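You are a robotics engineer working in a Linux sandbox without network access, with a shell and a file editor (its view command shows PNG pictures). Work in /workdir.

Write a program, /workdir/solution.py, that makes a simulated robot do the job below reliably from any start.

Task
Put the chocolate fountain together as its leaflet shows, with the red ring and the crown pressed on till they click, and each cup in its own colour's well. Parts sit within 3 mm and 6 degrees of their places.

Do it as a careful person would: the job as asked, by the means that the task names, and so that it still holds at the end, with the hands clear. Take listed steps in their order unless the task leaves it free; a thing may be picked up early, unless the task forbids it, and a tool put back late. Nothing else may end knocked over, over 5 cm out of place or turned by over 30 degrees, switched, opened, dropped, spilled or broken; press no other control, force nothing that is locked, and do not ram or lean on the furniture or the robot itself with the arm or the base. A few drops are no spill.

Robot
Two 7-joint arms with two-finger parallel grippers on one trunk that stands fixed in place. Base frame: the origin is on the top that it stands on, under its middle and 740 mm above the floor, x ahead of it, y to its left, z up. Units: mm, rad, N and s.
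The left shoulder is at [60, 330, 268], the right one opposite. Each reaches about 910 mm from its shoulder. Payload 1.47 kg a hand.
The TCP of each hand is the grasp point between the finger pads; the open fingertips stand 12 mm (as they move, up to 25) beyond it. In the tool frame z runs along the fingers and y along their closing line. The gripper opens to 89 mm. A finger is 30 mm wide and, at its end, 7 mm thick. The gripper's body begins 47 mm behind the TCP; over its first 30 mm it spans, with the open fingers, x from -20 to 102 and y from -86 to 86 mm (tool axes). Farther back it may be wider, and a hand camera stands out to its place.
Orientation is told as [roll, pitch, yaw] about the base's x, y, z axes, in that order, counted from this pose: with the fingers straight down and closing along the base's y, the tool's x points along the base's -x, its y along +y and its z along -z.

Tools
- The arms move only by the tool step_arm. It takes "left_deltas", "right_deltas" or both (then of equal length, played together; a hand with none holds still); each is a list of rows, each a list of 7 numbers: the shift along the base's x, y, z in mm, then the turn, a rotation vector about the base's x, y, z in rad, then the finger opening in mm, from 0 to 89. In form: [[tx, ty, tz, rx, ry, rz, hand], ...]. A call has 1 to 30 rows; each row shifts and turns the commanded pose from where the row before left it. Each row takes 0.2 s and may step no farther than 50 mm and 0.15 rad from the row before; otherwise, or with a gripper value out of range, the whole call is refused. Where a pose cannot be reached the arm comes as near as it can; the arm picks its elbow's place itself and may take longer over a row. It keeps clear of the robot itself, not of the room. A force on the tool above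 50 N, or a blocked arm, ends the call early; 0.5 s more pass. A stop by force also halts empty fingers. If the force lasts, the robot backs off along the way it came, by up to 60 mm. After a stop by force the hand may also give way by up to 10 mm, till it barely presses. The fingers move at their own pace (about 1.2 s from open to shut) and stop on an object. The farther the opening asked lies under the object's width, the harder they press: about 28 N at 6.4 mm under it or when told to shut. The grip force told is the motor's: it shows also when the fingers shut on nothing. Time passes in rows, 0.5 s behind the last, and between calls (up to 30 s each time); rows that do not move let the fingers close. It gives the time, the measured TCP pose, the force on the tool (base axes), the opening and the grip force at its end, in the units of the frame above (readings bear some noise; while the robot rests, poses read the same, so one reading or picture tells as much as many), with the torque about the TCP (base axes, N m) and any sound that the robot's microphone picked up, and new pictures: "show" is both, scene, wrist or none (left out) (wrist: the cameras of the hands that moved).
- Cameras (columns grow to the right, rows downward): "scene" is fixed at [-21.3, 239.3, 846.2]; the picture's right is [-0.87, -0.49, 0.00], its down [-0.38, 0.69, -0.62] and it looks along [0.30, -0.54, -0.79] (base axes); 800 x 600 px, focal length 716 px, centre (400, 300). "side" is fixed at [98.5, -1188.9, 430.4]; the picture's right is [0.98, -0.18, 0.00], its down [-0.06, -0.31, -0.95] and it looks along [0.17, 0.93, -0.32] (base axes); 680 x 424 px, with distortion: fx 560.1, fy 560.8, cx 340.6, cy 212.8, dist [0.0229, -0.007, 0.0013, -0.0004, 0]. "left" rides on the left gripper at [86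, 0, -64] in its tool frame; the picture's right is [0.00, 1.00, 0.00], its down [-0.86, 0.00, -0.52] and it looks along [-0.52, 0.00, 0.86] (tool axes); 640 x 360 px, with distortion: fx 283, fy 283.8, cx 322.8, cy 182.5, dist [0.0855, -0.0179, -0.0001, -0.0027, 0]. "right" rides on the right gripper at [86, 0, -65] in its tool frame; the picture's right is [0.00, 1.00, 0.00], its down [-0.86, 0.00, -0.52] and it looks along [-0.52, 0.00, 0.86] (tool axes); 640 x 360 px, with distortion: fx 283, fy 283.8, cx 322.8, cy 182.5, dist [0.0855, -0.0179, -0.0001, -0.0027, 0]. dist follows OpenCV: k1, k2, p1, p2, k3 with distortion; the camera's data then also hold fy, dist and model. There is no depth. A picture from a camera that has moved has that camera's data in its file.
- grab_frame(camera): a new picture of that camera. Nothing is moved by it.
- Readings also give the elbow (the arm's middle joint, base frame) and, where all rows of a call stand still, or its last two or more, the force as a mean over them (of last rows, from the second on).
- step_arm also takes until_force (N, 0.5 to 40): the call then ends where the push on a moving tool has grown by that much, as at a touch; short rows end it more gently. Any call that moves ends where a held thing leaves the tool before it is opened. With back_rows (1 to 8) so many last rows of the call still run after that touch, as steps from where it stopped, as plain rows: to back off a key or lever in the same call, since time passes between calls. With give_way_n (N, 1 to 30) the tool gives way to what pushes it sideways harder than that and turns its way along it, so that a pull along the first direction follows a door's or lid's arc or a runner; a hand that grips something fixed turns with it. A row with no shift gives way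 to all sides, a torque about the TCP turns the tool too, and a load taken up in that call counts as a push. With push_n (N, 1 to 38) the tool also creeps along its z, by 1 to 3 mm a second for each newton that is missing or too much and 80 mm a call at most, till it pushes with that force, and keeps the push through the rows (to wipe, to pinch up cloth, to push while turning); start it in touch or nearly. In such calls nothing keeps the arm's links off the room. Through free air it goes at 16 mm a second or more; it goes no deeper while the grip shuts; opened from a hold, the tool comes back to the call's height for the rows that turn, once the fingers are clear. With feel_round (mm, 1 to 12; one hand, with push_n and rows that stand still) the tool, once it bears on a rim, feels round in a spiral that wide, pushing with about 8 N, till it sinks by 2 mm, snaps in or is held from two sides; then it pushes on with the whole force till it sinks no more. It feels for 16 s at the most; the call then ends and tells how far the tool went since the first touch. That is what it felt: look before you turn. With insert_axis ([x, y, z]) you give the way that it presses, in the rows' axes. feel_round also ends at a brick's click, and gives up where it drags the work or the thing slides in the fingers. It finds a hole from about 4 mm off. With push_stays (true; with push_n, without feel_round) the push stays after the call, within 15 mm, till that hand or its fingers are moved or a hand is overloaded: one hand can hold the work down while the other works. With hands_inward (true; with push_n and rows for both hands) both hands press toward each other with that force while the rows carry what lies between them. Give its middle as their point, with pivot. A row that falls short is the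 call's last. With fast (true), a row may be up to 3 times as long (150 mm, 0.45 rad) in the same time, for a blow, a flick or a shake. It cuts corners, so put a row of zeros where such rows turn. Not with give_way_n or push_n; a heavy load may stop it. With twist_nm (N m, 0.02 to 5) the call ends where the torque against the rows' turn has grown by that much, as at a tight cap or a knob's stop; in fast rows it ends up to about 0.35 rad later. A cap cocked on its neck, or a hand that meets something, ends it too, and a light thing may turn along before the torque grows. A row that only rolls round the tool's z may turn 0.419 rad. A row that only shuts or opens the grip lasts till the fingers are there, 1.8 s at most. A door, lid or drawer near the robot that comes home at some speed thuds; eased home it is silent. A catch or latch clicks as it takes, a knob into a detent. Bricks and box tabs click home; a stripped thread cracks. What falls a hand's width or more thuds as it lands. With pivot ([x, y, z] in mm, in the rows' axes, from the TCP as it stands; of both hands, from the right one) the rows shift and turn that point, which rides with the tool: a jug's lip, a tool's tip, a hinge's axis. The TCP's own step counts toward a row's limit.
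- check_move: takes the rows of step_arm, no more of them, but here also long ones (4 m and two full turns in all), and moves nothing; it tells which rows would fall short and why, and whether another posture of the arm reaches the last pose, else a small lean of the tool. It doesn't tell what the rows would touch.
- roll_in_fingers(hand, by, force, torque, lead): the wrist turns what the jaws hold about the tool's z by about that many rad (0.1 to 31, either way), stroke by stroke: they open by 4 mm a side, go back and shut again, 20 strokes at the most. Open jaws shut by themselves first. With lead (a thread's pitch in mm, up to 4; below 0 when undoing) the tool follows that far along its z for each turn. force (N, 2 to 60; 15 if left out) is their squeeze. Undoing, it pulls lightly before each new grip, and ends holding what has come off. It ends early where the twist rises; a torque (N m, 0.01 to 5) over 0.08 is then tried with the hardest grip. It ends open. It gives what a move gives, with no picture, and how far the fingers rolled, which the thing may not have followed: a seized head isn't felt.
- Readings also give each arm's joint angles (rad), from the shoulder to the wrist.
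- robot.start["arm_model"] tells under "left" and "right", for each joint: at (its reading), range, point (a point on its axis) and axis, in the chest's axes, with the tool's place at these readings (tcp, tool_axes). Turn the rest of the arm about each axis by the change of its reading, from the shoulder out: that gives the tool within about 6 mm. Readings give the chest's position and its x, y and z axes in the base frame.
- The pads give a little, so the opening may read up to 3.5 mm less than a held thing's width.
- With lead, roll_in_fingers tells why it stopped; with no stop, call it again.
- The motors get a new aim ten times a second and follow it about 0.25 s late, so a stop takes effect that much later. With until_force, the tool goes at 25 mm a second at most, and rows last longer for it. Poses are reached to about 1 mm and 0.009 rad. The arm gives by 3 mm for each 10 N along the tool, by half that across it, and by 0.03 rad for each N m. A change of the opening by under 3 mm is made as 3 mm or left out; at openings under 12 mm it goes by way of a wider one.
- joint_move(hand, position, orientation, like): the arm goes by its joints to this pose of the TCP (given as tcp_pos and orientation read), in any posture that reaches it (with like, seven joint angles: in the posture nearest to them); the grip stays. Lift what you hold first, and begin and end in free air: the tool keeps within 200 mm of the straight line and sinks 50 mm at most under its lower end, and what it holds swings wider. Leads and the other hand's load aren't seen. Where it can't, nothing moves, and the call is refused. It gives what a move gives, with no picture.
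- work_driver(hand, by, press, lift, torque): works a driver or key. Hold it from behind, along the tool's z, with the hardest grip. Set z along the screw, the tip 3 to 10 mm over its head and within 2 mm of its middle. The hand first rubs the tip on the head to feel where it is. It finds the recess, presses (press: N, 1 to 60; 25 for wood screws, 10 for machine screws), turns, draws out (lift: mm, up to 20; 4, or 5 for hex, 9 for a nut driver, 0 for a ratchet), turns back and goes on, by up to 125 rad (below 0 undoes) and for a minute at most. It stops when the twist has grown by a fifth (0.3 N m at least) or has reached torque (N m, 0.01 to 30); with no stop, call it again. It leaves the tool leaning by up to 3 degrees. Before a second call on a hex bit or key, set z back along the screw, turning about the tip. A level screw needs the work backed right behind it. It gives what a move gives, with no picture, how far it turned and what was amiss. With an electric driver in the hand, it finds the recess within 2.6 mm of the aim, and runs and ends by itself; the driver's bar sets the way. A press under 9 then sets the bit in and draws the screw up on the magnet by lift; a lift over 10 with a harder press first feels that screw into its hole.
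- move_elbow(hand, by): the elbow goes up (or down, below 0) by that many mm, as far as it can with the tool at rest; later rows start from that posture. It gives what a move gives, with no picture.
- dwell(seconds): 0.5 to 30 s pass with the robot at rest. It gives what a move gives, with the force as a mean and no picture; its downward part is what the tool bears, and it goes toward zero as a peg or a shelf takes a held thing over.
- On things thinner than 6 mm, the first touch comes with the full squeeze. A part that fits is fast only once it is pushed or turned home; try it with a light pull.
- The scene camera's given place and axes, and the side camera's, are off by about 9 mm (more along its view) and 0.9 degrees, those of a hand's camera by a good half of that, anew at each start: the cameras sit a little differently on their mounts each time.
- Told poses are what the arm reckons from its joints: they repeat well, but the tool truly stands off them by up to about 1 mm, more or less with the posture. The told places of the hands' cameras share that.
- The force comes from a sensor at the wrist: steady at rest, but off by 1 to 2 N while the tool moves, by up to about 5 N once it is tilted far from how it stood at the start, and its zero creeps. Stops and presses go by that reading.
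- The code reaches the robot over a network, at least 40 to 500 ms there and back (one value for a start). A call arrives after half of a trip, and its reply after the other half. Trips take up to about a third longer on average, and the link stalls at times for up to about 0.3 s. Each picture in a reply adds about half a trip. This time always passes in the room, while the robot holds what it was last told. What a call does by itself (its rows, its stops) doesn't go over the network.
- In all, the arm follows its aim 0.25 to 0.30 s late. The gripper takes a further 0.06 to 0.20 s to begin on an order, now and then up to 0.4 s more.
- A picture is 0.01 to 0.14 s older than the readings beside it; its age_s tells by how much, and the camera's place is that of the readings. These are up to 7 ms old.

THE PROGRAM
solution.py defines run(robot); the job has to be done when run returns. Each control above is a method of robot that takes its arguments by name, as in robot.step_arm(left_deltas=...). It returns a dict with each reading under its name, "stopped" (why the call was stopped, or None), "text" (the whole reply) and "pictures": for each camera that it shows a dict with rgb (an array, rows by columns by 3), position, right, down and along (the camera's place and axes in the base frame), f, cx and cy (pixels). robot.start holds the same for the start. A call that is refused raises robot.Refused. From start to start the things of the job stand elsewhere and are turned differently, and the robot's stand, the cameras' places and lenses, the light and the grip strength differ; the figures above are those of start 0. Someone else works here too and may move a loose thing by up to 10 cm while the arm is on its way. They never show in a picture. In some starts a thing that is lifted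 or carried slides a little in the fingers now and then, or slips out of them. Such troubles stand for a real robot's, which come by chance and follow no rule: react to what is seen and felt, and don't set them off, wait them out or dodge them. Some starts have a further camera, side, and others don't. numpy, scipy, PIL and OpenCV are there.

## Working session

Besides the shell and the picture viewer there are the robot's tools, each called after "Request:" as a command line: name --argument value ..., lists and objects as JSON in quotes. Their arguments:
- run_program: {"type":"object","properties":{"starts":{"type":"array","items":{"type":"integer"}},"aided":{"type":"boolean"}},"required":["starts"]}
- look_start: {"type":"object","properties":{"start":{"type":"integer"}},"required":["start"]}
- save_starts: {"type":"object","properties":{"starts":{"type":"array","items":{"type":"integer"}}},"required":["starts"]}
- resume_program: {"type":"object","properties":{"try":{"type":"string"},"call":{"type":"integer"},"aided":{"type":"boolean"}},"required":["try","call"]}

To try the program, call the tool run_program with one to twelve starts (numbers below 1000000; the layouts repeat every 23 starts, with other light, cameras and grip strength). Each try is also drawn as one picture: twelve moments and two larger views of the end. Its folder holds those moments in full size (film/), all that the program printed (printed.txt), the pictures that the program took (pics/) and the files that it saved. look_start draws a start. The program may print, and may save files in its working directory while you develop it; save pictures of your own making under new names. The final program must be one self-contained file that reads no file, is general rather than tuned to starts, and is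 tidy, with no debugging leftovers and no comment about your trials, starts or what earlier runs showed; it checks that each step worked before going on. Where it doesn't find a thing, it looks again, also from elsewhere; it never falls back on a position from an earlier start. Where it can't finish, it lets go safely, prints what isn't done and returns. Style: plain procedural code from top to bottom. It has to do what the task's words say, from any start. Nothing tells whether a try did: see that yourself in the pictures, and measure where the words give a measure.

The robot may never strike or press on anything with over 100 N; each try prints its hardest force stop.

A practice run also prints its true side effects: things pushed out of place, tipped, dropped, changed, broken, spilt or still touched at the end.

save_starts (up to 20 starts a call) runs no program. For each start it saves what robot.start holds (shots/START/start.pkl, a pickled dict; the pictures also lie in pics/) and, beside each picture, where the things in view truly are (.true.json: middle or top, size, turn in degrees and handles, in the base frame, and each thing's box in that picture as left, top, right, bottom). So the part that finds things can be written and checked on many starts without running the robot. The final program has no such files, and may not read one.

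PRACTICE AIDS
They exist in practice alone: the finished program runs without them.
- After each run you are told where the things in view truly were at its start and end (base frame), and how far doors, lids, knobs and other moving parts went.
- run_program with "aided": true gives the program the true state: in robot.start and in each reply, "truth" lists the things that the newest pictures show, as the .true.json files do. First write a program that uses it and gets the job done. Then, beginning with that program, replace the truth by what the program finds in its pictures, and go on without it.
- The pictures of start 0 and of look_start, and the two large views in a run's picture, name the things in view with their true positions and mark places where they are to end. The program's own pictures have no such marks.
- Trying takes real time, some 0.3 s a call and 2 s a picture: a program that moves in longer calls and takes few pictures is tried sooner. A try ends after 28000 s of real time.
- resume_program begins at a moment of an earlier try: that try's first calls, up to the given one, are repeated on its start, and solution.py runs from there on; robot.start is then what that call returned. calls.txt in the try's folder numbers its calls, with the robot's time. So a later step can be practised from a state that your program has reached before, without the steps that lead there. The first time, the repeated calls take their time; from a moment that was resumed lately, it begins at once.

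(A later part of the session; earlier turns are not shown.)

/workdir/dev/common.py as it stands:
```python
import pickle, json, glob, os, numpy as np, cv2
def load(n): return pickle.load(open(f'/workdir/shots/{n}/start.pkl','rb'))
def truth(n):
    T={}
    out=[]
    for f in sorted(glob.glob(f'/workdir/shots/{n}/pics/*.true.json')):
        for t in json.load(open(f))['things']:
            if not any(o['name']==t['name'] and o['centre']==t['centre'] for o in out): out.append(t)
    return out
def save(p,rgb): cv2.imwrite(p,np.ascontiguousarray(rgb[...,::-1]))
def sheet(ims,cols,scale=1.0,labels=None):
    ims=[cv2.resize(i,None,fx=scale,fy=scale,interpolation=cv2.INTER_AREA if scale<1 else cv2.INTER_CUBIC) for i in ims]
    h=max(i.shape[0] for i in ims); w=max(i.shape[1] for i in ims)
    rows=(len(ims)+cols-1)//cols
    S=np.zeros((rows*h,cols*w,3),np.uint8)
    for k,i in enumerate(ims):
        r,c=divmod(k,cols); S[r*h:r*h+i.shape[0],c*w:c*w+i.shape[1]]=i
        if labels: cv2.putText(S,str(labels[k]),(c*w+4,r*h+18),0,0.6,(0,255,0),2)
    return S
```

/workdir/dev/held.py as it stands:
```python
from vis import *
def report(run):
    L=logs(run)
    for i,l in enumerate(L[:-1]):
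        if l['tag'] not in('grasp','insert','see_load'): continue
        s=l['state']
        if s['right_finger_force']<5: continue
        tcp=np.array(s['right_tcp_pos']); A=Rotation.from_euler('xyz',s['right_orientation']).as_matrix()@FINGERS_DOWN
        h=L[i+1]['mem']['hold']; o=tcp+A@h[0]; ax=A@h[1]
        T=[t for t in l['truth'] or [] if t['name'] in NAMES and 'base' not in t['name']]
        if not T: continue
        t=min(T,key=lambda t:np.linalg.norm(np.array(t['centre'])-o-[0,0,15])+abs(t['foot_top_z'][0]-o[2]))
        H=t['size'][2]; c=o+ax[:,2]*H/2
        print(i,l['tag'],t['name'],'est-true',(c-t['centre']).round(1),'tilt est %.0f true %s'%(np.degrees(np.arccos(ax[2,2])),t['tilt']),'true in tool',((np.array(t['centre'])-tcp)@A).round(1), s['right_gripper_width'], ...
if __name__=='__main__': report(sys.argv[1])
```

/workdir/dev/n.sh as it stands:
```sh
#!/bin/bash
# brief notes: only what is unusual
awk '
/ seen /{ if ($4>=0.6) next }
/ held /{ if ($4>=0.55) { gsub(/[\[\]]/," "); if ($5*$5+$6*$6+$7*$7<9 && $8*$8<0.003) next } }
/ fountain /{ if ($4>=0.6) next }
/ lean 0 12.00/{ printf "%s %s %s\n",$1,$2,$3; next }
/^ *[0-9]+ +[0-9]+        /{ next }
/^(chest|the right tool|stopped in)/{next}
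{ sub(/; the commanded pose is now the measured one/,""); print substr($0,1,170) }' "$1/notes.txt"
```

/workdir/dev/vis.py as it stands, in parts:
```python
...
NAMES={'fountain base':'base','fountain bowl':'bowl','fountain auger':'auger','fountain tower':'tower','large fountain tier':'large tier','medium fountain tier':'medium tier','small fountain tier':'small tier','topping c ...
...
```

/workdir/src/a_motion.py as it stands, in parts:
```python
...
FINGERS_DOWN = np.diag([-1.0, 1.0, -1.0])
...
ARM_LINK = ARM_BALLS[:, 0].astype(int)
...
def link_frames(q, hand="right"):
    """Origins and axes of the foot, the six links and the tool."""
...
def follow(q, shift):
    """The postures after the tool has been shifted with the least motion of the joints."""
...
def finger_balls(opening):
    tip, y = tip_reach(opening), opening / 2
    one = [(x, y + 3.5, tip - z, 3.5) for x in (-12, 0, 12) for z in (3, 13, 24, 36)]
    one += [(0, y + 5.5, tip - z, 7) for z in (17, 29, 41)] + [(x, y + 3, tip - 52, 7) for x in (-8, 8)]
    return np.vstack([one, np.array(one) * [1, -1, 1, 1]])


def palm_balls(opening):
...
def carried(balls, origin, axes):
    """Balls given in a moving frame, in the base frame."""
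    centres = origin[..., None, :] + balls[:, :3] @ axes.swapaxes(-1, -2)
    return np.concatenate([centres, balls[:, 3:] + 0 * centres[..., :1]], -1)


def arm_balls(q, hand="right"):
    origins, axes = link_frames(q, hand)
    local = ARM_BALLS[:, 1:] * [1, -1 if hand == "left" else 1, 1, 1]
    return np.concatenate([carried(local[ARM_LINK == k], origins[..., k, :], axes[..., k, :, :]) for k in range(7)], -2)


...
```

```bash
cd /workdir && sed -i 's/^\/ lean 0 12.00\/.*/\/ lean 0 12.00\/{ printf "%s ",$3; next }\n\/ seated \/{ if ($4>=0.55) next }\n\/ lowered \/{ t=$0; gsub(\/[\\[\\]]\/," ",t); split(t,a," "); if (a[7]<2.5 \&\& a[7]>-2.5 || a[4]=="False") next }\n\/ (study|stand) \/{next}/' dev/n.sh; for s in 54 56 57; do echo == $s; dev/n.sh runs/021_start$s | cut -c1-140; done
```

```text
== 54
 11   47 survey 12 0.91 [263.8 -316.8 0.0] 3.10 (486.07 -431.09 220) ([-3.2 -6.1 -11.0 -1.6 3.5 4.1] 0.22)
base  17  131    slid [2.9 -2.8 -12.4] None
bowl ring  31  241    lowered True [0.6 0.0 7.4] 
 31  245    pressed [286.3 -282.3 68.8]  [[-3.0, -0.0, 6.0], [-4.0, -1.0, 8.0], [-1.0, 0.0, -0.0]] None
 31  253    pressed [286.6 -282.4 63.8]  [[-5.0, -1.0, 19.0], [-4.0, 0.0, 19.0], [-3.0, -0.0, 18.0]] None
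 31  268    pressed [287.5 -282.6 74.0] snap [[-2.0, 0.0, 10.0], [-2.0, 0.0, 15.0], [-3.0, 0.0, 14.0]] None
auger  37  315    lowered True [0.7 0.5 8.6] 
 37  319    lowered True [1.1 1.2 8.4] 
 37  322    lowered True [0.6 1.2 8.6] 
 37  330    twisted [-0.2 -0.9 -129.5] [-1.0 2.0 0.0] stopped in row 6 (right hand): the torque grew by the amount asked
 37  335    twisted [0.0 -1.0 -148.6] [0.0 0.0 2.0] stopped in row 23 (right hand): the torque grew by the amount asked
tower large  47  432    refused [-0.1 -1.1 -0.5 2.5 1.8 -0.5 -1.0] [0.2 -1.1 -0.4 2.4 1.0 0.1 -0.9]
medium small crown  67  622    pressed [288.2 -281.5 179.7]  [[-2.0, -1.0, 19.0], [-2.0, 1.0, 20.0], [-2.0, -1.0, 20.0]] None
 67  649    pressed [287.6 -282.0 199.1] snap [[-4.0, -0.0, 26.0], [-5.0, -1.0, 28.0], [-3.0, -2.0, 29.0]] None
 68  657 pink cup lean 0.50 10.42
 72  691    held 0.84  0.7 -0.0 -3.7  0.00 37.50
 73  701    lowered True [0.1 -0.1 5.6] 
 73  704    pressed [198.2 -248.1 11.9]  [[-2.0, 2.0, 6.0], [-2.0, 2.0, 6.0], [-3.0, 0.0, 0.0]] None
 73  706    lowered True [-1.3 -0.1 -3.0] 
 74  710 yellow cup lean 0.70 2.43
 78  759    held 0.98  3.7 1.7 -3.7  -0.07 37.50
 79  830    pressed [199.5 -313.0 23.2]  [[5.0, 3.0, 0.0], [5.0, 3.0, 0.0], [5.0, 3.0, 0.0]] None
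 79  872    felt [199.6 -312.8 22.2] out of reach, approached as far as the arm can: row 1, 2, 3, 4, 5 (row 1: the arm would meet the robot'
right joints allow a turn about the tool's z of: [2.793, 0.0]
 79  935    pressed [199.6 -312.8 22.2]  [[5.0, 3.0, -0.0], [5.0, 3.0, -0.0], [5.0, 3.0, -0.0]] None
 79  966    go_over failed -9.03 None
 81 1045    pressed [199.5 -313.9 25.3]  [[0.0, -0.0, -0.0], [0.0, -0.0, 0.0], [0.0, -0.0, 0.0]] None
 81 1090    felt [199.3 -314.0 24.3] out of reach, approached as far as the arm can: row 1, 2, 3, 4, 5 (row 1: the arm would meet the robot'
right joints allow a turn about the tool's z of: [2.793, 0.0]
 81 1155    pressed [199.3 -314.0 24.3]  [[0.0, 0.0, 0.0], [0.0, 0.0, 0.0], [-0.0, 0.0, 0.0]] None
 93 1258 survey 12 0.86 [287.3 -281.7 0.0] 3.48 (486.07 -431.09 220) ([-3.1 -7.5 -10.9 -3.1 3.4 3.9] 0.19)
 93 1258 yellow cup lean 0 -1.59
 96 1309    refused [-0.7 -0.5 -0.0 2.6 -1.3 0.0 -1.2] [-0.8 -0.5 -0.1 2.7 -2.1 -0.5 -1.4]
 97 1318    held 0.86  3.6 -2.1 -2.4  -0.02 37.50
 98 1329    lowered True [0.9 0.4 5.5] 
 98 1333    pressed [200.5 -311.1 11.1]  [[1.0, 5.0, 9.0], [2.0, 4.0, 9.0], [1.0, 5.0, 1.0]] None
 99 1338 teal cup lean 0.70 12.00
103 1367    held 0.98  3.6 0.1 -3.4  -0.09 37.50
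104 1375    lowered True [-0.8 0.4 4.0] 
104 1380    pressed [238.1 -365.8 10.8]  [[-1.0, -3.0, 9.0], [-4.0, -5.0, 10.0], [-4.0, -6.0, 11.0]] None
105 1386 end rss 228 cpu 76.60
== 56
 11   52 survey 12 0.92 [249.4 -286.4 0.0] 3.20 (483.37 -431.18 220) ([-3.2 4.6 2.9 -0.1 5.1 2.8] 0.29)
base  17  144    slid [-0.5 -0.7 -11.3] None
bowl  25  211    lowered True [0.3 -0.3 5.1] 
 25  214    pressed [279.3 -287.2 51.3]  [[2.0, 2.0, 1.0], [2.0, 2.0, 1.0], [0.0, 1.0, 0.0]] None
ring  31  256    held 0.85  -0.1 0.3 -0.5  -0.06 43.60
 31  274    pressed [280.2 -286.5 61.8]  [[-3.0, 0.0, 21.0], [-1.0, 1.0, 20.0], [1.0, 1.0, 17.0]] None
 31  298    pressed [281.4 -287.7 73.8] snap [[-4.0, -1.0, 23.0], [-3.0, -0.0, 25.0], [-4.0, 0.0, 28.0]] None
auger  37  348    lowered True [0.6 0.5 6.2] 
 37  358    twisted [0.6 -1.6 -14.7] [-1.0 -2.0 -2.0] stopped in row 16 (right hand): the torque grew by the amount asked
 37  363    twisted [0.6 -1.5 -33.0] [2.0 -2.0 2.0] stopped in row 22 (right hand): the torque grew by the amount asked
tower large medium  56  550    seated 0.52 [-0.3 0.3 -0.2]
small crown  67  662    pressed [280.4 -286.8 179.1]  [[-2.0, -1.0, 16.0], [-2.0, 0.0, 16.0], [-2.0, -2.0, 16.0]] None
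 67  686    pressed [280.1 -286.1 198.3] snap [[-3.0, -0.0, 19.0], [-2.0, 0.0, 20.0], [-5.0, 0.0, 22.0]] None
 68  693 pink cup lean 0.85 11.00
 71  733    refused [0.9 -0.7 -0.5 1.8 0.9 -0.0 -1.3] [1.0 -0.3 -0.3 2.0 1.5 -0.4 -0.9]
 71  734    refused [0.9 -0.5 -0.4 1.9 1.1 -0.3 -0.9] [1.1 -0.0 -0.2 2.1 2.0 -0.8 -0.7]
 72  742    held 0.93  -2.4 2.4 -3.2  0.04 37.60
 73  746    held 0.95  -2.0 0.1 -0.1  0.06 37.60
 73  753    lowered True [0.3 -0.5 3.0] 
 74  757 yellow cup lean 0.85 3.74
 78  815    held 0.98  -2.5 0.3 -2.4  0.07 37.60
 79  888    pressed [185.3 -277.9 15.9]  [[0.0, -0.0, 0.0], [0.0, 0.0, 0.0], [0.0, 0.0, 0.0]] None
 79  926    felt [185.2 -279.0 14.0] t of reach, approached as far as the arm can: row 1, 2, 3, 4, 5 (row 1: the arm would meet the robot's 
right joints allow a turn about the tool's z of: [0.349, -2.967]
 79  986    pressed [185.2 -278.8 14.0]  [[2.0, -2.0, 2.0], [1.0, -2.0, 2.0], [1.0, -2.0, 2.0]] None
 79 1010    go_over failed -10.07 None
 80 1018    held 0.95  -2.1 -0.1 0.8  0.07 37.60
 81 1090    pressed [185.2 -278.1 14.7]  [[-0.0, -0.0, 0.0], [0.0, 0.0, 0.0], [0.0, -0.0, 0.0]] None
 81 1120    felt [186.8 -277.3 5.7] of: [0.524, 0.0]
 82 1124 teal cup lean 0.85 8.12
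 85 1163    refused [0.8 0.5 -1.7 2.0 0.7 1.8 1.3] [0.5 -0.1 -1.5 2.4 0.4 1.7 0.2]
 85 1165    refused [0.7 0.2 -1.6 2.2 0.6 1.7 0.7] [0.5 -0.2 -1.5 2.4 0.4 1.6 -0.1]
 85 1165    refused [0.7 0.2 -1.6 2.2 0.6 1.7 0.7] [0.5 -0.1 -1.5 2.4 0.4 1.7 0.2]
 85 1165    refused [0.7 0.2 -1.6 2.2 0.6 1.7 0.7] [0.5 -0.2 -1.5 2.4 0.4 1.6 -0.1]
 86 1176    held 0.98  -0.9 0.1 -3.6  0.11 38.00
 87 1246    pressed [201.4 -338.7 15.7]  [[-0.0, -0.0, -0.0], [-0.0, -0.0, -0.0], [0.0, -0.0, -0.0]] None
 87 1283    felt [201.4 -338.7 15.7] t of reach, approached as far as the arm can: row 1, 2, 3, 4, 5 (row 1: the arm would meet the robot's 
right joints allow a turn about the tool's z of: [2.967, -0.524]
 87 1346    pressed [201.4 -338.7 15.7]  [[-0.0, 0.0, -0.0], [0.0, -0.0, -0.0], [-0.0, -0.0, -0.0]] None
 87 1371    go_over failed -6.87 None
 89 1448    pressed [201.0 -338.3 15.3]  [[0.0, -0.0, 0.0], [0.0, -0.0, 0.0], [0.0, -0.0, 0.0]] None
 89 1482    felt [201.0 -338.3 15.3] t of reach, approached as far as the arm can: row 1, 2, 3, 4, 5 (row 1: the arm would meet the robot's 
right joints allow a turn about the tool's z of: [2.967, -0.524]
 89 1543    pressed [201.0 -338.3 15.3]  [[0.0, -0.0, -0.0], [0.0, -0.0, -0.0], [0.0, -0.0, -0.0]] None
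101 1646 survey 12 0.85 [279.3 -286.8 0.0] 3.04 (483.37 -431.18 220) ([-3.4 4.6 2.8 -0.0 5.3 2.9] 0.23)
101 1646 teal cup lean -0.70 5.60
106 1719    lowered True [0.7 -0.2 8.6] 
106 1758    pressed [202.9 -338.1 18.2]  [[0.0, 2.0, 11.0], [0.0, 2.0, 11.0], [0.0, 2.0, 11.0]] None
106 1761    lowered True [0.6 0.2 7.6] 
106 1779    felt [202.9 -331.1 13.1] , 5 (row 4: the arm would meet the robot's body; short by 0.0 mm and 0.0 rad)
right joints allow a turn about the tool's z of: [1.222, -3.316]
106 1780    lowered True [0.9 7.2 2.6] 
107 1784 end rss 229 cpu 83.81
== 57
 11   48 survey 12 0.94 [271.1 -398.0 0.0] 3.23 (433.16 -483.25 220) ([-7.5 -1.8 -0.4 2.1 -3.9 0.7] 0.24)
bowl  19  147    lowered True [-0.4 -0.0 23.4] 
 19  150    pressed [271.6 -397.6 69.7]  [[-1.0, 0.0, 2.0], [-2.0, -0.0, 4.0], [-1.0, 0.0, 0.0]] None
 19  152    lowered True [-1.5 -0.1 8.9] 
 19  154    felt [270.6 -397.9 49.0] .283, -0.873]
ring  25  208    pressed [272.1 -398.5 62.1]  [[-2.0, 1.0, 21.0], [-1.0, 1.0, 21.0], [-1.0, 1.0, 20.0]] None
 25  225    pressed [272.0 -399.8 72.5] snap [[-2.0, 0.0, 11.0], [-1.0, 1.0, 13.0], [-1.0, -1.0, 10.0]] None
auger  31  271    twisted [0.4 -0.1 -65.9] [-2.0 5.0 -2.0] stopped in row 17 (right hand): the torque grew by the amount asked
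 31  277    twisted [0.4 -0.1 -89.0] [-4.0 4.0 1.0] stopped in row 27 (right hand): the torque grew by the amount asked
tower large  41  369    refused [-0.1 -1.1 -0.8 2.5 1.8 -0.5 -2.4] [-0.0 -1.1 -0.6 2.3 1.4 0.2 -2.4]
 41  369    refused [-0.1 -1.1 -0.8 2.5 1.8 -0.5 -2.4] [-0.1 -1.1 -0.7 2.4 1.6 -0.2 -2.4]
 41  369    refused [-0.1 -1.1 -0.8 2.5 1.8 -0.5 -2.4] [-0.1 -1.1 -0.7 2.4 1.6 -0.2 -2.4]
 41  369    refused [-0.1 -1.1 -0.8 2.5 1.8 -0.5 -2.4] [-0.1 -1.1 -0.8 2.4 1.7 -0.3 -2.4]
 41  370    refused [-0.1 -1.1 -0.8 2.5 1.7 -0.4 -2.4] [-0.0 -1.1 -0.6 2.3 1.4 0.2 -2.4]
 41  370    refused [-0.1 -1.1 -0.8 2.5 1.7 -0.4 -2.4] [-0.1 -1.1 -0.7 2.4 1.6 -0.1 -2.4]
 41  370    refused [-0.1 -1.1 -0.8 2.5 1.7 -0.4 -2.4] [-0.1 -1.1 -0.7 2.4 1.6 -0.1 -2.4]
 41  370    refused [-0.1 -1.1 -0.8 2.5 1.7 -0.4 -2.4] [-0.1 -1.1 -0.8 2.4 1.6 -0.2 -2.4]
 41  371    refused [-0.1 -1.1 -0.8 2.4 1.7 -0.3 -2.4] [-0.0 -1.1 -0.6 2.3 1.4 0.2 -2.4]
 41  374    landed off [-0.3 0.2 0.1 -0.0 0.2 0.3 -0.1] [-0.0 -1.1 -0.6 2.3 1.4 0.2 -2.4] None
 42  379    held 0.75  2.9 -1.4 -0.8  -0.01 53.20
medium small crown  61  551    pressed [272.7 -399.4 180.5]  [[-2.0, 0.0, 12.0], [-2.0, 0.0, 14.0], [-2.0, 0.0, 14.0]] None
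 61  572    pressed [270.0 -400.6 200.8] snap [[-3.0, 1.0, 18.0], [-2.0, 2.0, 19.0], [-6.0, 0.0, 22.0]] None
 62  577 pink cup lean 0.85 4.56
 65  615    refused [0.2 -0.4 0.7 2.3 1.5 -0.0 -0.8] [0.6 -0.7 0.3 2.3 2.1 -0.7 -0.3]
 66  623    held 0.93  -4.9 1.5 -2.4  0.10 37.20
 67  626    held 0.91  1.9 -0.1 -0.3  -0.06 37.20
 67  690    pressed [194.8 -345.4 21.8]  [[-0.0, 0.0, -0.0], [-0.0, 0.0, -0.0], [-0.0, 0.0, -0.0]] None
 67  732    felt [194.8 -345.2 19.3] of reach, approached as far as the arm can: row 1, 2, 3, 4, 5 (row 1: the arm would meet the robot's bo
right joints allow a turn about the tool's z of: [0.524, -2.967]
 67  789    pressed [194.8 -345.2 19.3]  [[0.0, 0.0, -0.0], [0.0, 0.0, -0.0], [0.0, 0.0, -0.0]] None
 67  815    go_over failed -10.99 None
 69  887    pressed [194.6 -344.8 21.1]  [[0.0, -0.0, 0.0], [0.0, -0.0, 0.0], [0.0, -0.0, 0.0]] None
 69  927    felt [194.5 -344.7 19.5] t of reach, approached as far as the arm can: row 1, 2, 3, 4, 5 (row 1: the arm would meet the robot's 
right joints allow a turn about the tool's z of: [0.0, -2.793]
 69  986    pressed [194.5 -344.7 19.5]  [[-0.0, 0.0, 0.0], [-0.0, 0.0, 0.0], [-0.0, 0.0, 0.0]] None
 81 1090 survey 12 0.88 [271.5 -398.4 0.0] 3.23 (433.16 -483.25 220) ([-7.5 -2.0 -0.4 1.9 -3.8 0.6] 0.27)
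 81 1090 pink cup lean -0.70 0.23
 86 1155    lowered True [0.3 -0.9 7.7] 
 86 1159    pressed [193.7 -347.6 12.9]  [[1.0, -4.0, 7.0], [1.0, -5.0, 9.0], [0.0, -3.0, 1.0]] None
 87 1180 yellow cup lean 0.85 8.53
 92 1226    held 0.97  -2.1 0.3 -0.5  0.06 36.80
 92 1232    lowered True [-0.4 -0.7 -2.5] 
 93 1236 teal cup lean 0.70 12.00
 97 1265    held 0.98  1.7 -0.2 -2.7  -0.05 36.80
 98 1276    lowered True [-0.1 -1.1 3.1] 
 98 1280    pressed [205.5 -467.7 9.5]  [[-0.0, -1.0, 0.0], [-0.0, -0.0, 0.0], [-0.0, -0.0, 0.0]] None
 99 1284 end rss 227 cpu 77.40
```

```bash
cd /workdir; for s in 47 48 49 51 53; do echo == $s; dev/n.sh runs/021_start$s | grep -v refused | cut -c1-140; done; awk '$2>880 && $2<915' runs/021_start55/calls.txt; ls runs/021_start55/film
```

```text
== 47
 11   55 survey 12 0.94 [258.5 -102.2 0.0] 1.64 (537.52 -172.06 220) ([-3.0 -1.6 -1.5 0.3 1.6 -3.4] 0.24)
bowl ring  25  197    lowered True [-0.1 -0.6 2.8] 
 25  205    pressed [259.3 -102.0 65.2]  [[-4.0, -2.0, 15.0], [-2.0, -4.0, 16.0], [-3.0, -2.0, 15.0]] None
 25  220    pressed [258.2 -102.3 75.2] snap [[-1.0, -1.0, 8.0], [-1.0, -2.0, 10.0], [-2.0, -1.0, 12.0]] None
auger  31  264    lowered True [0.7 0.1 8.4] 
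 31  268    lowered True [0.6 0.4 8.4] 
 31  276    twisted [0.4 -1.0 -24.6] [-1.0 -11.0 -2.0] stopped in row 13 (right hand): the torque grew by the amount asked
 31  281    twisted [-0.1 -0.4 -41.5] [1.0 -4.0 2.0] stopped in row 20 (right hand): the torque grew by the amount asked
medium small crown  61  547    pressed [260.5 -100.5 180.2]  [[-1.0, -1.0, 12.0], [-1.0, -2.0, 13.0], [-1.0, -1.0, 13.0]] None
 61  564    pressed [258.8 -101.3 201.0] snap [[-2.0, -2.0, 13.0], [-2.0, -1.0, 14.0], [-2.0, -3.0, 16.0]] None
 62  569 pink cup lean 0.70 12.00
 66  603    held 0.82  1.0 0.8 -2.6  -0.07 37.60
 67  614    lowered True [0.7 -0.6 3.8] 
 67  618    pressed [314.9 -25.4 10.5]  [[3.0, -1.0, 4.0], [2.0, 0.0, 1.0], [3.0, 1.0, 1.0]] None
 68  623 yellow cup lean 0.70 12.00
 74  678 teal cup lean 0.70 12.00
 78  709    held 0.95  2.1 0.3 -2.7  -0.07 36.90
 79  712    held 0.94  1.5 -0.2 0.3  -0.06 36.90
 80  724 end rss 229 cpu 50.47
== 48
 11   49 survey 12 0.95 [326.2 -269.4 0.0] 3.15 (537.16 -379.69 220) ([2.5 1.5 -3.4 2.5 1.4 1.2] 0.35)
bowl ring  25  186    lowered True [0.6 -0.0 8.3] 
 25  190    pressed [327.4 -269.6 73.8]  [[-3.0, -1.0, 8.0], [-2.0, -0.0, 9.0], [-3.0, -2.0, 12.0]] None
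 25  199    pressed [327.1 -269.9 66.0] snap [[-3.0, -1.0, 12.0], [-4.0, -2.0, 15.0], [-5.0, -0.0, 17.0]] None
auger  30  237    held 0.66  2.2 0.2 -2.3  0.01 25.60
 31  245    lowered True [0.7 -0.6 6.3] 
 31  254    twisted [0.2 -1.5 -26.6] [-5.0 2.0 -2.0] stopped in row 13 (right hand): the torque grew by the amount asked
 31  258    twisted [0.0 -1.6 -44.5] [-8.0 -1.0 2.0] stopped in row 22 (right hand): the torque grew by the amount asked
 42  357    held 0.70  3.4 0.5 -1.0  -0.00 54.40
medium small crown  61  536    pressed [328.3 -268.3 179.5]  [[-2.0, 0.0, 16.0], [-2.0, -0.0, 16.0], [-2.0, -1.0, 16.0]] None
 61  554    pressed  329.4 -268.6 201.7  snap   -1.0, -1.0, 10.0 ,  -1.0, -0.0, 11.0 ,  -1.0, -0.0, 11.0   stopped in row 1 (right hand): th
 62  557 pink cup lean 0.70 12.00
 66  590    held 0.89  1.9 -2.7 -2.8  -0.11 37.80
 68  605 yellow cup lean 0.70 12.00
 73  657    lowered True [-0.1 -0.3 4.7] 
 73  659    pressed [232.6 -270.8 11.7]  [[-0.0, 0.0, 0.0], [0.0, 0.0, 0.0], [-0.0, 0.0, 0.0]] None
 74  664 teal cup lean 0.70 12.00
 78  704    held 0.96  1.5 0.3 -2.9  -0.03 38.10
 80  718 end rss 217 cpu 50.83
== 49
 11   49 survey 12 0.92 [258.4 -313.5 0.0] 3.01 (468.45 -417.71 220) ([-6.2 3.5 10.3 -0.6 -0.5 2.2] 0.20)
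base  17  131    slid [1.8 -1.0 -5.7] None
bowl ring  29  227    landed off  -0.1 0.5 0.3 -0.2 0.3 -0.2 0.1   0.8 -0.6 -0.4 2.5 -0.4 1.1 -2.1  stopped (right hand): the held thing lef
 29  227    go_over failed 15.14 stopped (right hand): the held thing left the tool
 41  272 survey 12 0.84 [286.5 -337.9 0.0] 2.83 (468.45 -417.71 220) ([-6.6 3.6 10.4 -0.4 -0.2 2.1] 0.19)
ring  43  308    seen 0.04 [-1.5 -2.9 0.0]
 55  359 survey 12 0.84 [286.4 -338.0 0.0] 2.83 (468.45 -417.71 220) ([-6.6 3.6 10.4 -0.4 -0.1 2.2] 0.19)
ring  60  429    pressed [286.5 -338.4 62.9]  [[-4.0, -2.0, 17.0], [-2.0, 1.0, 19.0], [-1.0, -0.0, 11.0]] None
 60  444    pressed  288.2 -338.1 77.0  snap   -0.0, 1.0, 7.0 ,  -1.0, 1.0, 10.0 ,  -4.0, 1.0, 16.0   stopped in row 1 (right hand): the hel
auger  66  486    lowered True [0.5 0.0 8.2] 
 66  490    lowered True [0.6 0.1 8.3] 
 66  493    lowered True [0.6 0.5 8.2] 
 66  501    twisted [-0.1 -0.6 -108.1] [9.0 -3.0 -3.0] stopped in row 7 (right hand): the torque grew by the amount asked
 66  507    twisted [-0.3 -0.7 -130.6] [1.0 1.0 3.0] stopped in row 26 (right hand): the torque grew by the amount asked
medium small crown  94  761    lost None
106  803 survey 12 0.86 [286.6 -337.7 0.0] 2.83 (468.45 -417.71 220) ([-6.6 3.4 10.4 -0.5 -0.0 2.2] 0.19)
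crown 111  876    pressed [287.8 -337.5 180.5]  [[-2.0, 0.0, 10.0], [-1.0, 0.0, 11.0], [-2.0, 0.0, 13.0]] None
111  894    pressed [288.7 -338.8 201.2] snap [[-1.0, -0.0, 16.0], [-3.0, -2.0, 17.0], [-3.0, -1.0, 18.0]] None
112  900 pink cup lean 0.70 12.00
116  935    held 0.89  3.2 -0.7 -1.5  -0.11 38.50
117  944    lowered True [-0.2 0.8 4.7] 
117  949    pressed [234.7 -255.0 11.5]  [[-1.0, 3.0, 7.0], [-1.0, 3.0, 7.0], [-2.0, 4.0, 7.0]] None
118  955 yellow cup lean 0.70 3.42
122 1010    held 0.93  1.1 -2.1 -1.9  -0.10 36.70
123 1021    lowered True [0.2 0.3 4.9] 
123 1023    pressed [197.2 -308.8 12.2]  [[-0.0, 1.0, 3.0], [-0.0, 0.0, 0.0], [0.0, 0.0, -0.0]] None
124 1028 teal cup lean 0.85 7.35
128 1069    held 0.95  -1.1 0.8 -0.9  0.07 36.30
129 1078    lowered True [0.7 -0.5 6.8] 
129 1081    pressed [201.5 -374.1 17.1]  [[-0.0, 0.0, 5.0], [-1.0, 1.0, 9.0], [-1.0, 2.0, 13.0]] None
129 1083    lowered True [-0.4 -1.0 6.6] 
129 1088    felt [200.6 -370.4 10.8] 4.538, -0.524]
130 1092 end rss 246 cpu 123.84
== 51
 11   52 survey 12 0.94 [296.3 -269.2 0.0] 3.23 (534.38 -379.67 220) ([9.1 1.4 1.7 0.8 3.7 -5.9] 0.19)
bowl  19  145    lowered True [0.2 -0.6 4.0] 
 19  148    pressed [296.6 -269.9 50.3]  [[1.0, -2.0, 1.0], [1.0, -2.0, 1.0], [-0.0, 0.0, 0.0]] None
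ring  25  200    lowered True [0.2 0.1 8.7] 
 25  204    pressed [297.0 -269.2 74.5]  [[-3.0, -0.0, 6.0], [-3.0, 2.0, 8.0], [-4.0, -3.0, 14.0]] None
 25  218    pressed [296.3 -269.6 64.9] snap [[-6.0, -2.0, 28.0], [-6.0, -2.0, 29.0], [-4.0, -1.0, 28.0]] None
auger  31  281    twisted [0.3 -0.2 -81.2] [2.0 4.0 -2.0] stopped in row 23 (right hand): the torque grew by the amount asked
 31  286    twisted [0.4 -0.2 -102.2] [3.0 1.0 4.0] stopped in row 25 (right hand): the torque grew by the amount asked
tower large medium small crown  61  581    pressed [297.7 -269.8 179.5]  [[-2.0, -1.0, 17.0], [-1.0, -1.0, 17.0], [-2.0, 0.0, 16.0]] None
 61  604    pressed [296.6 -270.1 201.1] snap [[-4.0, -1.0, 19.0], [-2.0, -1.0, 20.0], [-6.0, -1.0, 24.0]] None
 62  612 pink cup lean 0.70 11.71
 66  652    held 0.92  2.1 -0.8 -2.5  -0.06 37.10
 67  661    lowered True [-0.5 0.9 3.5] 
 67  667    pressed [216.1 -215.2 10.5]  [[-6.0, 0.0, 10.0], [-6.0, -0.0, 9.0], [-6.0, 0.0, 12.0]] None
 68  673 yellow cup lean 0.50 3.85
 73  794    pressed [203.0 -276.9 16.1]  [[-0.0, -0.0, -0.0], [-0.0, -0.0, -0.0], [-0.0, -0.0, -0.0]] None
 73  830    felt [203.0 -276.9 16.1] t of reach, approached as far as the arm can: row 1, 2, 3, 4, 5 (row 1: the arm would meet the robot's 
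right joints allow a turn about the tool's z of: [0.0, -2.618]
 73  889    pressed [203.0 -276.9 16.1]  [[-0.0, -0.0, 0.0], [-0.0, -0.0, 0.0], [-0.0, -0.0, 0.0]] None
 73  921    landed off [0.5 0.1 0.1 0.1 -0.4 -0.3 0.4] [1.8 -1.5 0.2 2.5 2.5 -0.9 -0.6] None
 85  985 survey 12 0.87 [296.3 -269.2 0.0] 3.23 (534.38 -379.67 220) ([9.2 0.9 1.6 0.2 3.6 -5.8] 0.21)
 85  985 yellow cup lean 0.50 4.04
 89 1048    held 0.90  2.4 -0.1 -2.5  -0.00 38.20
 91 1079 teal cup lean 0.70 12.00
 95 1124    held 0.98  3.7 -1.2 -2.5  -0.12 36.70
 96 1135    lowered True [0.3 0.2 4.9] 
 96 1138    pressed [230.4 -335.6 11.9]  [[0.0, 0.0, 0.0], [0.0, 0.0, 0.0], [0.0, 0.0, 0.0]] None
 97 1144 end rss 234 cpu 77.39
== 53
 11   50 survey 12 0.94 [211.9 -339.7 0.0] 1.60 (534.76 -379.43 220) ([5.1 -1.5 2.7 2.6 -2.1 3.5] 0.24)
base  17  135    slid [0.5 -0.9 -6.8] None
 25  213    lowered True [-0.1 0.1 21.8] 
 25  218    pressed [197.3 -305.0 69.0]  [[1.0, -0.0, 10.0], [1.0, -0.0, 12.0], [1.0, -0.0, 14.0]] None
 25  221    lowered True [0.1 0.3 20.6] 
 25  228    felt [198.0 -304.6 64.9] [0.524, -2.094]
 25  229    lowered True [0.1 0.5 14.9] 
 25  232    pressed [197.9 -304.6 64.7]  [[-2.0, 0.0, 8.0], [-2.0, 0.0, 11.0], [-3.0, 0.0, 13.0]] None
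 25  235    lowered True [0.0 0.6 14.6] 
 26  246    held 0.74  -2.7 -0.6 -1.0  0.11 42.00
 27  258    lowered True [0.3 -0.4 11.9] 
 27  263    pressed [200.0 -304.7 58.1]  [[0.0, 0.0, 5.0], [1.0, 0.0, 7.0], [0.0, 0.0, 8.0]] None
 27  265    lowered True [0.6 -0.1 7.3] 
 27  274    felt [201.7 -304.4 49.3] [0.175, -0.349]
 33  332    pressed [201.1 -304.6 66.3] snap [[-2.0, -0.0, 9.0], [-2.0, 1.0, 15.0], [-1.0, -2.0, 15.0]] None
 39  385    lowered True [-0.4 -0.6 8.4] 
 39  397    twisted [-0.3 -1.0 -18.1] [-21.0 12.0 0.0] None
 39  401    twisted [0.0 -1.0 -33.3] [-6.0 6.0 3.0] stopped in row 18 (right hand): the torque grew by the amount asked
 40  406    seated 0.51 [-0.3 -0.3 -1.2]
 40  406 tower lean 0.20 11.50
 55  564    go_over failed 16.63 stopped (right hand): the held thing left the tool
 67  609 survey 12 0.90 [201.8 -303.7 0.0] 1.44 (534.76 -379.43 220) ([5.2 -2.0 2.8 2.1 -2.3 3.4] 0.20)
 67  609 medium tier lean 0.35 3.79
 69  644    seen 0.55 [-0.4 -0.2 0.0]
 70  653    held 0.31 [-0.1 -1.3 -0.0] -0.00 48.30
small crown  84  782    pressed [202.8 -303.8 179.3]  [[-2.0, 1.0, 14.0], [-2.0, -1.0, 14.0], [1.0, 1.0, 13.0]] None
 84  804    pressed [202.0 -304.4 201.5] snap [[-3.0, -1.0, 25.0], [-3.0, 0.0, 27.0], [-3.0, -2.0, 28.0]] None
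 85  810 pink cup lean 0.70 12.00
 89  843    held 0.79  3.3 1.3 -2.5  -0.16 36.80
 91  856 yellow cup lean 0.70 12.00
 95  889    held 0.95  1.5 2.4 -3.4  -0.07 37.20
 96  900    lowered True [0.0 -0.1 3.0] 
 96  904    pressed [215.6 -208.8 10.2]  [[0.0, 4.0, 8.0], [2.0, 4.0, 7.0], [4.0, 4.0, 8.0]] None
 97  910 teal cup lean 0.70 12.00
101  940    held 0.95  2.8 1.5 -2.8  -0.08 37.20
102  950    lowered True [0.0 0.9 3.1] 
102  953    pressed [150.1 -223.9 10.6]  [[-2.0, 2.0, 3.0], [-0.0, 0.0, 0.0], [-1.0, 2.0, 0.0]] None
103  958 end rss 227 cpu 71.14
529 880.3 s step_arm
530 882.0 s step_arm
531 883.0 s step_arm
532 884.0 s step_arm
533 885.0 s step_arm
534 887.1 s step_arm
535 888.1 s step_arm
536 890.5 s step_arm
537 894.5 s joint_move
538 896.3 s joint_move
539 898.4 s joint_move
540 900.8 s joint_move
541 902.4 s joint_move
542 904.0 s joint_move
543 905.5 s joint_move
544 907.0 s step_arm
545 908.8 s joint_move
546 910.6 s joint_move
547 912.3 s joint_move
548 914.1 s joint_move
00_0s.png
01_37s.png
02_100s.png
03_145s.png
04_203s.png
05_279s.png
06_345s.png
07_488s.png
08_676s.png
09_835s.png
10_977s.png
11_1162s.png
```

View /workdir/runs/021_start55/film.png

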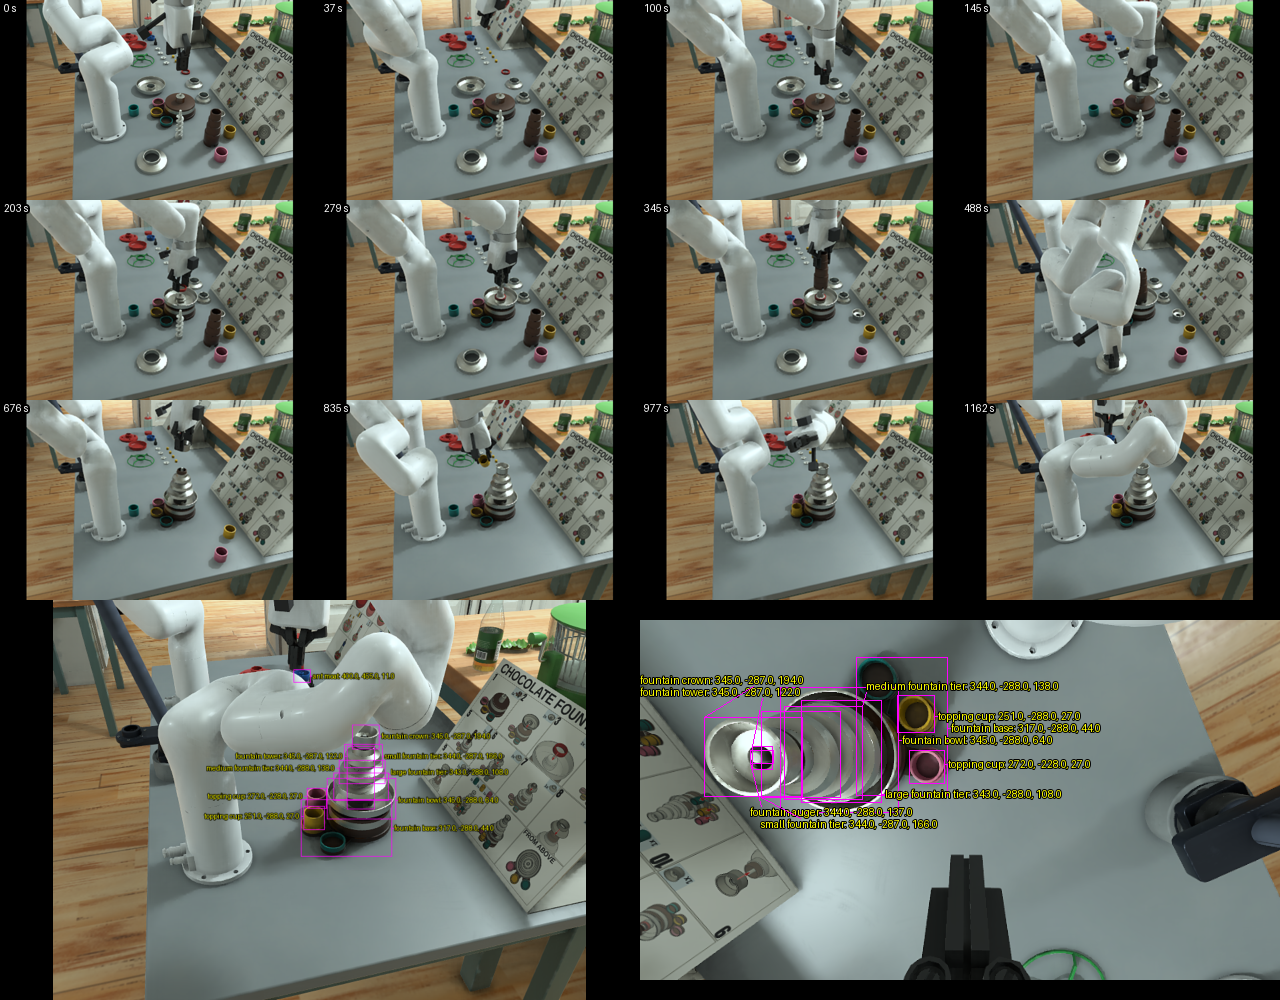

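```bash
cd /workdir/dev && cat > track.py <<'EOF'
from vis import *
def track(run,name,lo=0,hi=999):
    L=pickle.load(open(f'/workdir/runs/{run}/log.pkl','rb')); last=None
    for i,l in enumerate(L):
        if not lo<=i<=hi: continue
        s=[(t['centre'],t['tilt'],t['yaw']) for t in l['truth'] or [] if name in t['name']]
        if s and s!=last: print('  ',i,round(l['state']['clock']),l['tag'],s,'tcp',l['state']['right_tcp_pos'],l['state']['right_gripper_width']); last=s
if __name__=='__main__':
    track(sys.argv[1],sys.argv[2],*map(int,sys.argv[3:]))
EOF
echo 49 ring; python3 track.py 021_start49 sealing; echo 49 crown; python3 track.py 021_start49 crown; echo 53 medium; python3 track.py 021_start53 medium; echo 55 large; python3 track.py 021_start55 large; echo 53 bowl; python3 track.py 021_start53 bowl 0 30; cd ..; awk '$2>208 && $2<232' runs/021_start49/calls.txt; awk '$2>745 && $2<765' runs/021_start49/calls.txt;  awk '$2>550 && $2<568' runs/021_start53/calls.txt; awk '$2>378 && $2<390' runs/021_start55/calls.txt
```

```text
49 ring
   0 9 views_of_table [([359.0, -6.0, 5.0], 0, 81.0)] tcp [219.9, -561.4, 309.4] 0.0
   30 234 views_of_table [([368.0, -32.0, 5.0], 0, 72.0)] tcp [220.4, -561.5, 309.8] 0.0
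   43 308 grasp [([434.0, -27.0, 5.0], 0, 73.0)] tcp [369.1, -32.4, 44.4] 59.6
   59 412 insert [([285.0, -338.0, 164.0], 0, 76.0)] tcp [286.0, -338.3, 182.2] 41.6
   60 416 insert [([285.0, -338.0, 111.0], 0, 76.0)] tcp [286.3, -338.7, 129.5] 41.6
   61 447 fit_part [([285.0, -337.0, 71.0], 0, 77.0)] tcp [287.6, -338.0, 179.2] 35.6
49 crown
   0 9 views_of_table [([405.0, -381.0, 12.0], 0, 51.0)] tcp [219.9, -561.4, 309.4] 0.0
   95 767 views_of_table [([404.0, -373.0, 12.0], 0, 44.0)] tcp [219.7, -561.4, 309.2] 0.0
   109 848 grasp [([405.0, -374.0, 12.0], 0, 43.0)] tcp [404.5, -374.3, 28.6] 48.4
   110 858 insert [([286.0, -337.0, 280.0], 0, 53.0)] tcp [285.6, -337.1, 296.3] 48.4
   111 863 insert [([286.0, -337.0, 231.0], 0, 53.0)] tcp [285.4, -337.0, 247.5] 48.4
   112 900 fit_part [([286.0, -337.0, 194.0], 0, 48.0)] tcp [285.8, -338.1, 309.6] 39.2
53 medium
   0 9 views_of_table [([362.0, -103.0, 14.0], 0, -88.0)] tcp [220.4, -561.9, 309.7] 0.0
   55 559 grasp [([362.0, -102.0, 14.0], 0, -89.0)] tcp [361.2, -102.1, 39.6] 48.1
   56 572 views_of_table [([582.0, 214.0, 15.0], 2, 114.0)] tcp [220.0, -561.6, 309.5] 0.0
   70 653 grasp [([581.0, 214.0, 15.0], 2, 114.0)] tcp [580.1, 205.1, 43.3] 48.3
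   71 664 insert [([202.0, -305.0, 283.0], 1, 168.0)] tcp [206.1, -309.9, 311.2] 48.1
   72 667 insert [([202.0, -304.0, 231.0], 0, 168.0)] tcp [206.9, -309.4, 259.0] 48.1
   73 684 fit_part [([203.0, -304.0, 138.0], 0, 168.0)] tcp [207.2, -309.4, 245.7] 57.1
55 large
   0 11 views_of_table [([178.0, -510.0, 14.0], 0, -163.0)] tcp [219.6, -561.4, 309.2] 0.0
   41 382 grasp [([177.0, -511.0, 14.0], 0, -163.0)] tcp [176.6, -509.3, 38.7] 54.1
   42 390 views_of_table [([176.0, -511.0, 14.0], 0, -158.0)] tcp [220.1, -561.6, 309.8] 0.0
   56 492 grasp [([176.0, -510.0, 14.0], 0, -158.0)] tcp [175.7, -509.0, 38.9] 54.1
   57 506 insert [([343.0, -289.0, 282.0], 0, 142.0)] tcp [341.8, -286.6, 307.0] 54.1
   58 511 insert [([344.0, -288.0, 232.0], 0, 142.0)] tcp [342.8, -285.8, 257.3] 54.1
   59 529 fit_part [([343.0, -288.0, 108.0], 1, 142.0)] tcp [342.6, -285.3, 234.1] 62.1
53 bowl
   0 9 views_of_table [([195.0, -26.0, 14.0], 0, 52.0)] tcp [220.4, -561.9, 309.7] 0.0
   24 204 insert [([198.0, -304.0, 171.0], 0, 61.0)] tcp [197.5, -304.1, 186.9] 42.0
   25 208 insert [([199.0, -306.0, 121.0], 0, 62.0)] tcp [197.8, -305.5, 136.5] 42.0
   26 246 insert [([198.0, -305.0, 170.0], 6, -128.0)] tcp [198.2, -305.5, 186.3] 42.0
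   27 250 insert [([201.0, -305.0, 121.0], 1, -128.0)] tcp [199.9, -304.0, 137.4] 42.0
   28 279 fit_part [([202.0, -304.0, 64.0], 0, -127.0)] tcp [200.8, -303.6, 159.4] 50.4
   29 288 grasp [([202.0, -305.0, 64.0], 0, -127.0)] tcp [565.4, -101.0, 124.9] 60.5
116 208.7 s step_arm
117 209.6 s step_arm
118 210.5 s step_arm
119 211.3 s step_arm
120 212.2 s step_arm
121 216.8 s step_arm
122 217.7 s step_arm
123 218.6 s step_arm
124 220.3 s step_arm
125 221.1 s step_arm
126 222.3 s step_arm
127 223.2 s step_arm
128 225.3 s step_arm
129 226.6 s joint_move
130 228.1 s step_arm
131 230.5 s joint_move
453 748.6 s step_arm
454 749.5 s step_arm
455 750.4 s step_arm
456 752.3 s step_arm
457 753.1 s step_arm
458 754.0 s step_arm
459 754.8 s step_arm
460 756.8 s step_arm
461 757.6 s step_arm
462 759.2 s step_arm
463 761.3 s step_arm
464 762.8 s step_arm
359 553.9 s step_arm
360 554.7 s step_arm
361 556.6 s step_arm
362 558.6 s step_arm
363 559.4 s step_arm
364 561.4 s step_arm
365 563.2 s joint_move
366 564.5 s joint_move
367 565.9 s step_arm
217 379.7 s step_arm
218 381.2 s step_arm
219 382.2 s step_arm
220 383.9 s step_arm
221 385.9 s step_arm
222 387.7 s step_arm
223 389.3 s joint_move
```

```bash
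cd /workdir/dev && for s in 49 53 55 57 50 52; do echo == $s; python3 held.py 021_start$s | awk '{ $2=""; print }' | sed 's/fountain //; s/est-true/e/; s/true in tool/T/; s/tilt est/te/' | cut -c1-110 | awk 'BEGIN{p=""} {print}' > /tmp/h$s.txt; done; python3 - <<'EOF'
import sys; sys.path[:0]=['/workdir/dev']
from vis import *
# true slides in the fingers: change of the true place in the tool frame between looks of one carry
for s in range(47,58):
    L=pickle.load(open(f'/workdir/runs/021_start{s}/log.pkl','rb')); prev=None
    for i,l in enumerate(L):
        st=l['state']
        if st['right_finger_force']<5 or l['tag'] not in('grasp','insert'): prev=None; continue
        tcp=np.array(st['right_tcp_pos']); A=Rotation.from_euler('xyz',st['right_orientation']).as_matrix()@FINGERS_DOWN
        T=[t for t in l['truth'] or [] if t['name'] in NAMES]
        if not T: continue
        t=min(T,key=lambda t:np.linalg.norm(np.array(t['centre'])-tcp-A[:,2]*22))
        p=(np.array(t['centre'])-tcp)@A
        if prev is not None and prev[0]==t['name'] and (np.linalg.norm(p-prev[1])>2 or (t['tilt']>3 and 'cup' not in t['name'])): print(s,i,t['name'],(p-prev[1]).round(1),t['tilt'])
        prev=(t['name'],p)
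EOF
```

```text
== 49
== 53
== 55
== 57
== 50
== 52
50 25 fountain bowl [-0.5 -0.4  2.5] 0
51 72 topping cup [ 0.1 -0.7 -3. ] 2
53 26 fountain bowl [-0.7  0.4  0.8] 6
53 71 medium fountain tier [-2.4  0.7 -1. ] 1
55 57 large fountain tier [-2.5  1.   0.1] 0
57 60 fountain crown [ 0.5 -1.2 -0.5] 4
57 61 fountain crown [-0.6 -0.  -0.2] 4/workdir/dev/held.py:14: RuntimeWarning: invalid value encountered in arccos
  print(i,l['tag'],t['name'],'est-true',(c-t['centre']).round(1),'tilt est %.0f true %s'%(np.degrees(np.arccos(ax[2,2])),t['tilt']),'true in tool',((np.array(t['centre'])-tcp)@A).round(1), s['right_gripper_width'],s['right_finger_force'])
```

```bash
cd /workdir/dev && cat > cupgap.py <<'EOF'
from vis import *
import re
np.set_printoptions(linewidth=200,suppress=True)
def pairs(q,opening):
    origins,axes=link_frames(q); arm=arm_balls(q); hand=carried(np.vstack([palm_balls(opening),finger_balls(opening)]),origins[7],axes[7])
    allb=np.vstack([arm,hand]); link=np.r_[ARM_LINK,[7]*len(hand)]; idx=np.r_[np.arange(len(arm)),np.arange(len(hand))]
    d=np.linalg.norm(allb[:,None,:3]-allb[None,:,:3],axis=-1)-allb[:,None,3]-allb[None,:,3]
    ok=((link[:,None]<=3)&(link[None]>=6))|((link[:,None]<=2)&(link[None]==5))|((link[:,None]<=1)&(link[None]==4))
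    d[~ok]=999; out=[]
    for a in range(4):
        for b in range(4,8):
            m=(link[:,None]==a)&(link[None]==b)
            if d[m].min()<32:
                i,j=np.unravel_index(np.argmin(np.where(m,d,999)),d.shape); out.append('%d-%d:%.0f(b%d z%.0f)'%(a,b,d[i,j],idx[j],allb[j,2]))
    return ' '.join(out)
if __name__=='__main__':
  for run in sorted(glob.glob('/workdir/runs/02[01]_start*')):
    L=pickle.load(open(run+'/log.pkl','rb')); N=open(run+'/notes.txt').read().split('\n')
    for i,l in enumerate(L[:-1]):
        if l['tag']!='insert' or L[i-1]['tag']!='insert' or len(l['mem']['fitted'])<8: continue
        low=[n for n in N if n.startswith('%3d '%i) and 'lowered' in n]
        if not low: continue
        m=re.search(r'lowered (\w+) \[(.*)\]',low[0]); over=float(m.group(2).split()[2]); blocked=m.group(1)=='False'
        st=l['state']; q=np.array(st['right_joint angles']); tcp=np.array(st['right_tcp_pos']); A=Rotation.from_euler('xyz',st['right_orientation']).as_matrix()@FINGERS_DOWN
        z=(tcp+A@L[i+1]['mem']['hold'][0])[2]
        q2=follow(q[None],np.array([[0,0,10.5+over-z]]))[0]
        s=pairs(q2,40)
        if s or blocked: print(run[-2:],i,'BLOCKED' if blocked else 'ok     ',over,q2.round(1),s)
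EOF
python3 cupgap.py; grep -h -A1 "felt" ../runs/021_start5[46]/notes.txt | head -8 | cut -c1-300
```

```text
46 97 ok      -1.6 [-2.6 -0.8 -1.7  2.9  2.1 -1.2  0.5] 0-7:28(b1 z94)
49 123 ok      4.9 [ 1.1  0.5  0.2  2.6  2.6 -0.9  0. ] 0-7:32(b1 z89)
51 73 BLOCKED 5.6 [ 1.5  0.1 -0.1  2.9  2.5 -0.7 -0.2] 0-7:27(b1 z98)
51 90 BLOCKED 2.7 [ 0.8  0.1  0.6  2.9  2.5 -0.7 -0.2] 0-7:27(b1 z99) 2-5:31(b51 z301)
54 79 BLOCKED 12.7 [-0.9  0.4 -0.1  2.7 -2.6 -0.9  0. ] 0-7:24(b9 z101)
54 81 BLOCKED 14.8 [-0.9  0.4 -0.2  2.7 -2.6 -0.9 -0. ] 0-7:26(b9 z99)
54 98 ok      5.5 [-0.4 -0.3  0.4  2.9 -2.9 -0.5 -1. ] 0-7:23(b19 z130) 1-7:27(b19 z130) 2-6:30(b64 z282)
55 88 ok      4.7 [ 2.7  0.7 -2.1  3.  -2.6 -0.4 -2.5] 1-6:31(b63 z288)
56 79 BLOCKED 5.4 [-2.8  1.1 -1.6  3.   0.6  1.2  1.9] 0-7:22(b1 z94)
56 81 BLOCKED 4.2 [-2.8  1.4 -1.5  3.   0.9  1.4  1.6] 0-7:23(b1 z97) 1-5:21(b51 z295)
56 87 BLOCKED 5.7 [-0.  -1.  -1.5  3.1 -0.6  1.1 -1.9] 0-7:27(b9 z97)
56 89 BLOCKED 4.8 [ 0.  -1.5 -1.7  3.  -1.   1.5 -1.6] 0-7:27(b9 z95)
56 106 ok      8.6 [ 1.1  1.1 -1.8  3.   1.1  1.9 -0.1] 0-7:29(b1 z97) 1-5:27(b51 z330)
57 67 BLOCKED 11.3 [ 0.9  0.3  0.1  2.7  2.6 -0.9 -0. ] 0-7:25(b1 z101)
57 69 BLOCKED 10.6 [ 1.2  0.4 -0.2  2.7  2.7 -0.8 -0.2] 0-7:25(b1 z100)
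57 86 ok      7.7 [ 1.4 -0.6 -0.8  3.  -0.8  1.3 -0.1] 0-7:31(b9 z97)
57 92 ok      -2.5 [-1.1  0.6 -0.7  2.6 -2.3 -1.1 -0.4] 0-7:30(b9 z81)
 79  872    felt [199.6 -312.8 22.2] out of reach, approached as far as the arm can: row 1, 2, 3, 4, 5 (row 1: the arm would meet the robot's body; short by 0.0 mm and 0.0 rad)
right joints allow a turn about the tool's z of: [2.793, 0.0]
--
 81 1090    felt [199.3 -314.0 24.3] out of reach, approached as far as the arm can: row 1, 2, 3, 4, 5 (row 1: the arm would meet the robot's body; short by 0.0 mm and 0.0 rad)
right joints allow a turn about the tool's z of: [2.793, 0.0]
--
 79  926    felt [185.2 -279.0 14.0] t of reach, approached as far as the arm can: row 1, 2, 3, 4, 5 (row 1: the arm would meet the robot's body; short by 0.0 mm and 0.0 rad)
right joints allow a turn about the tool's z of: [0.349, -2.967]
```

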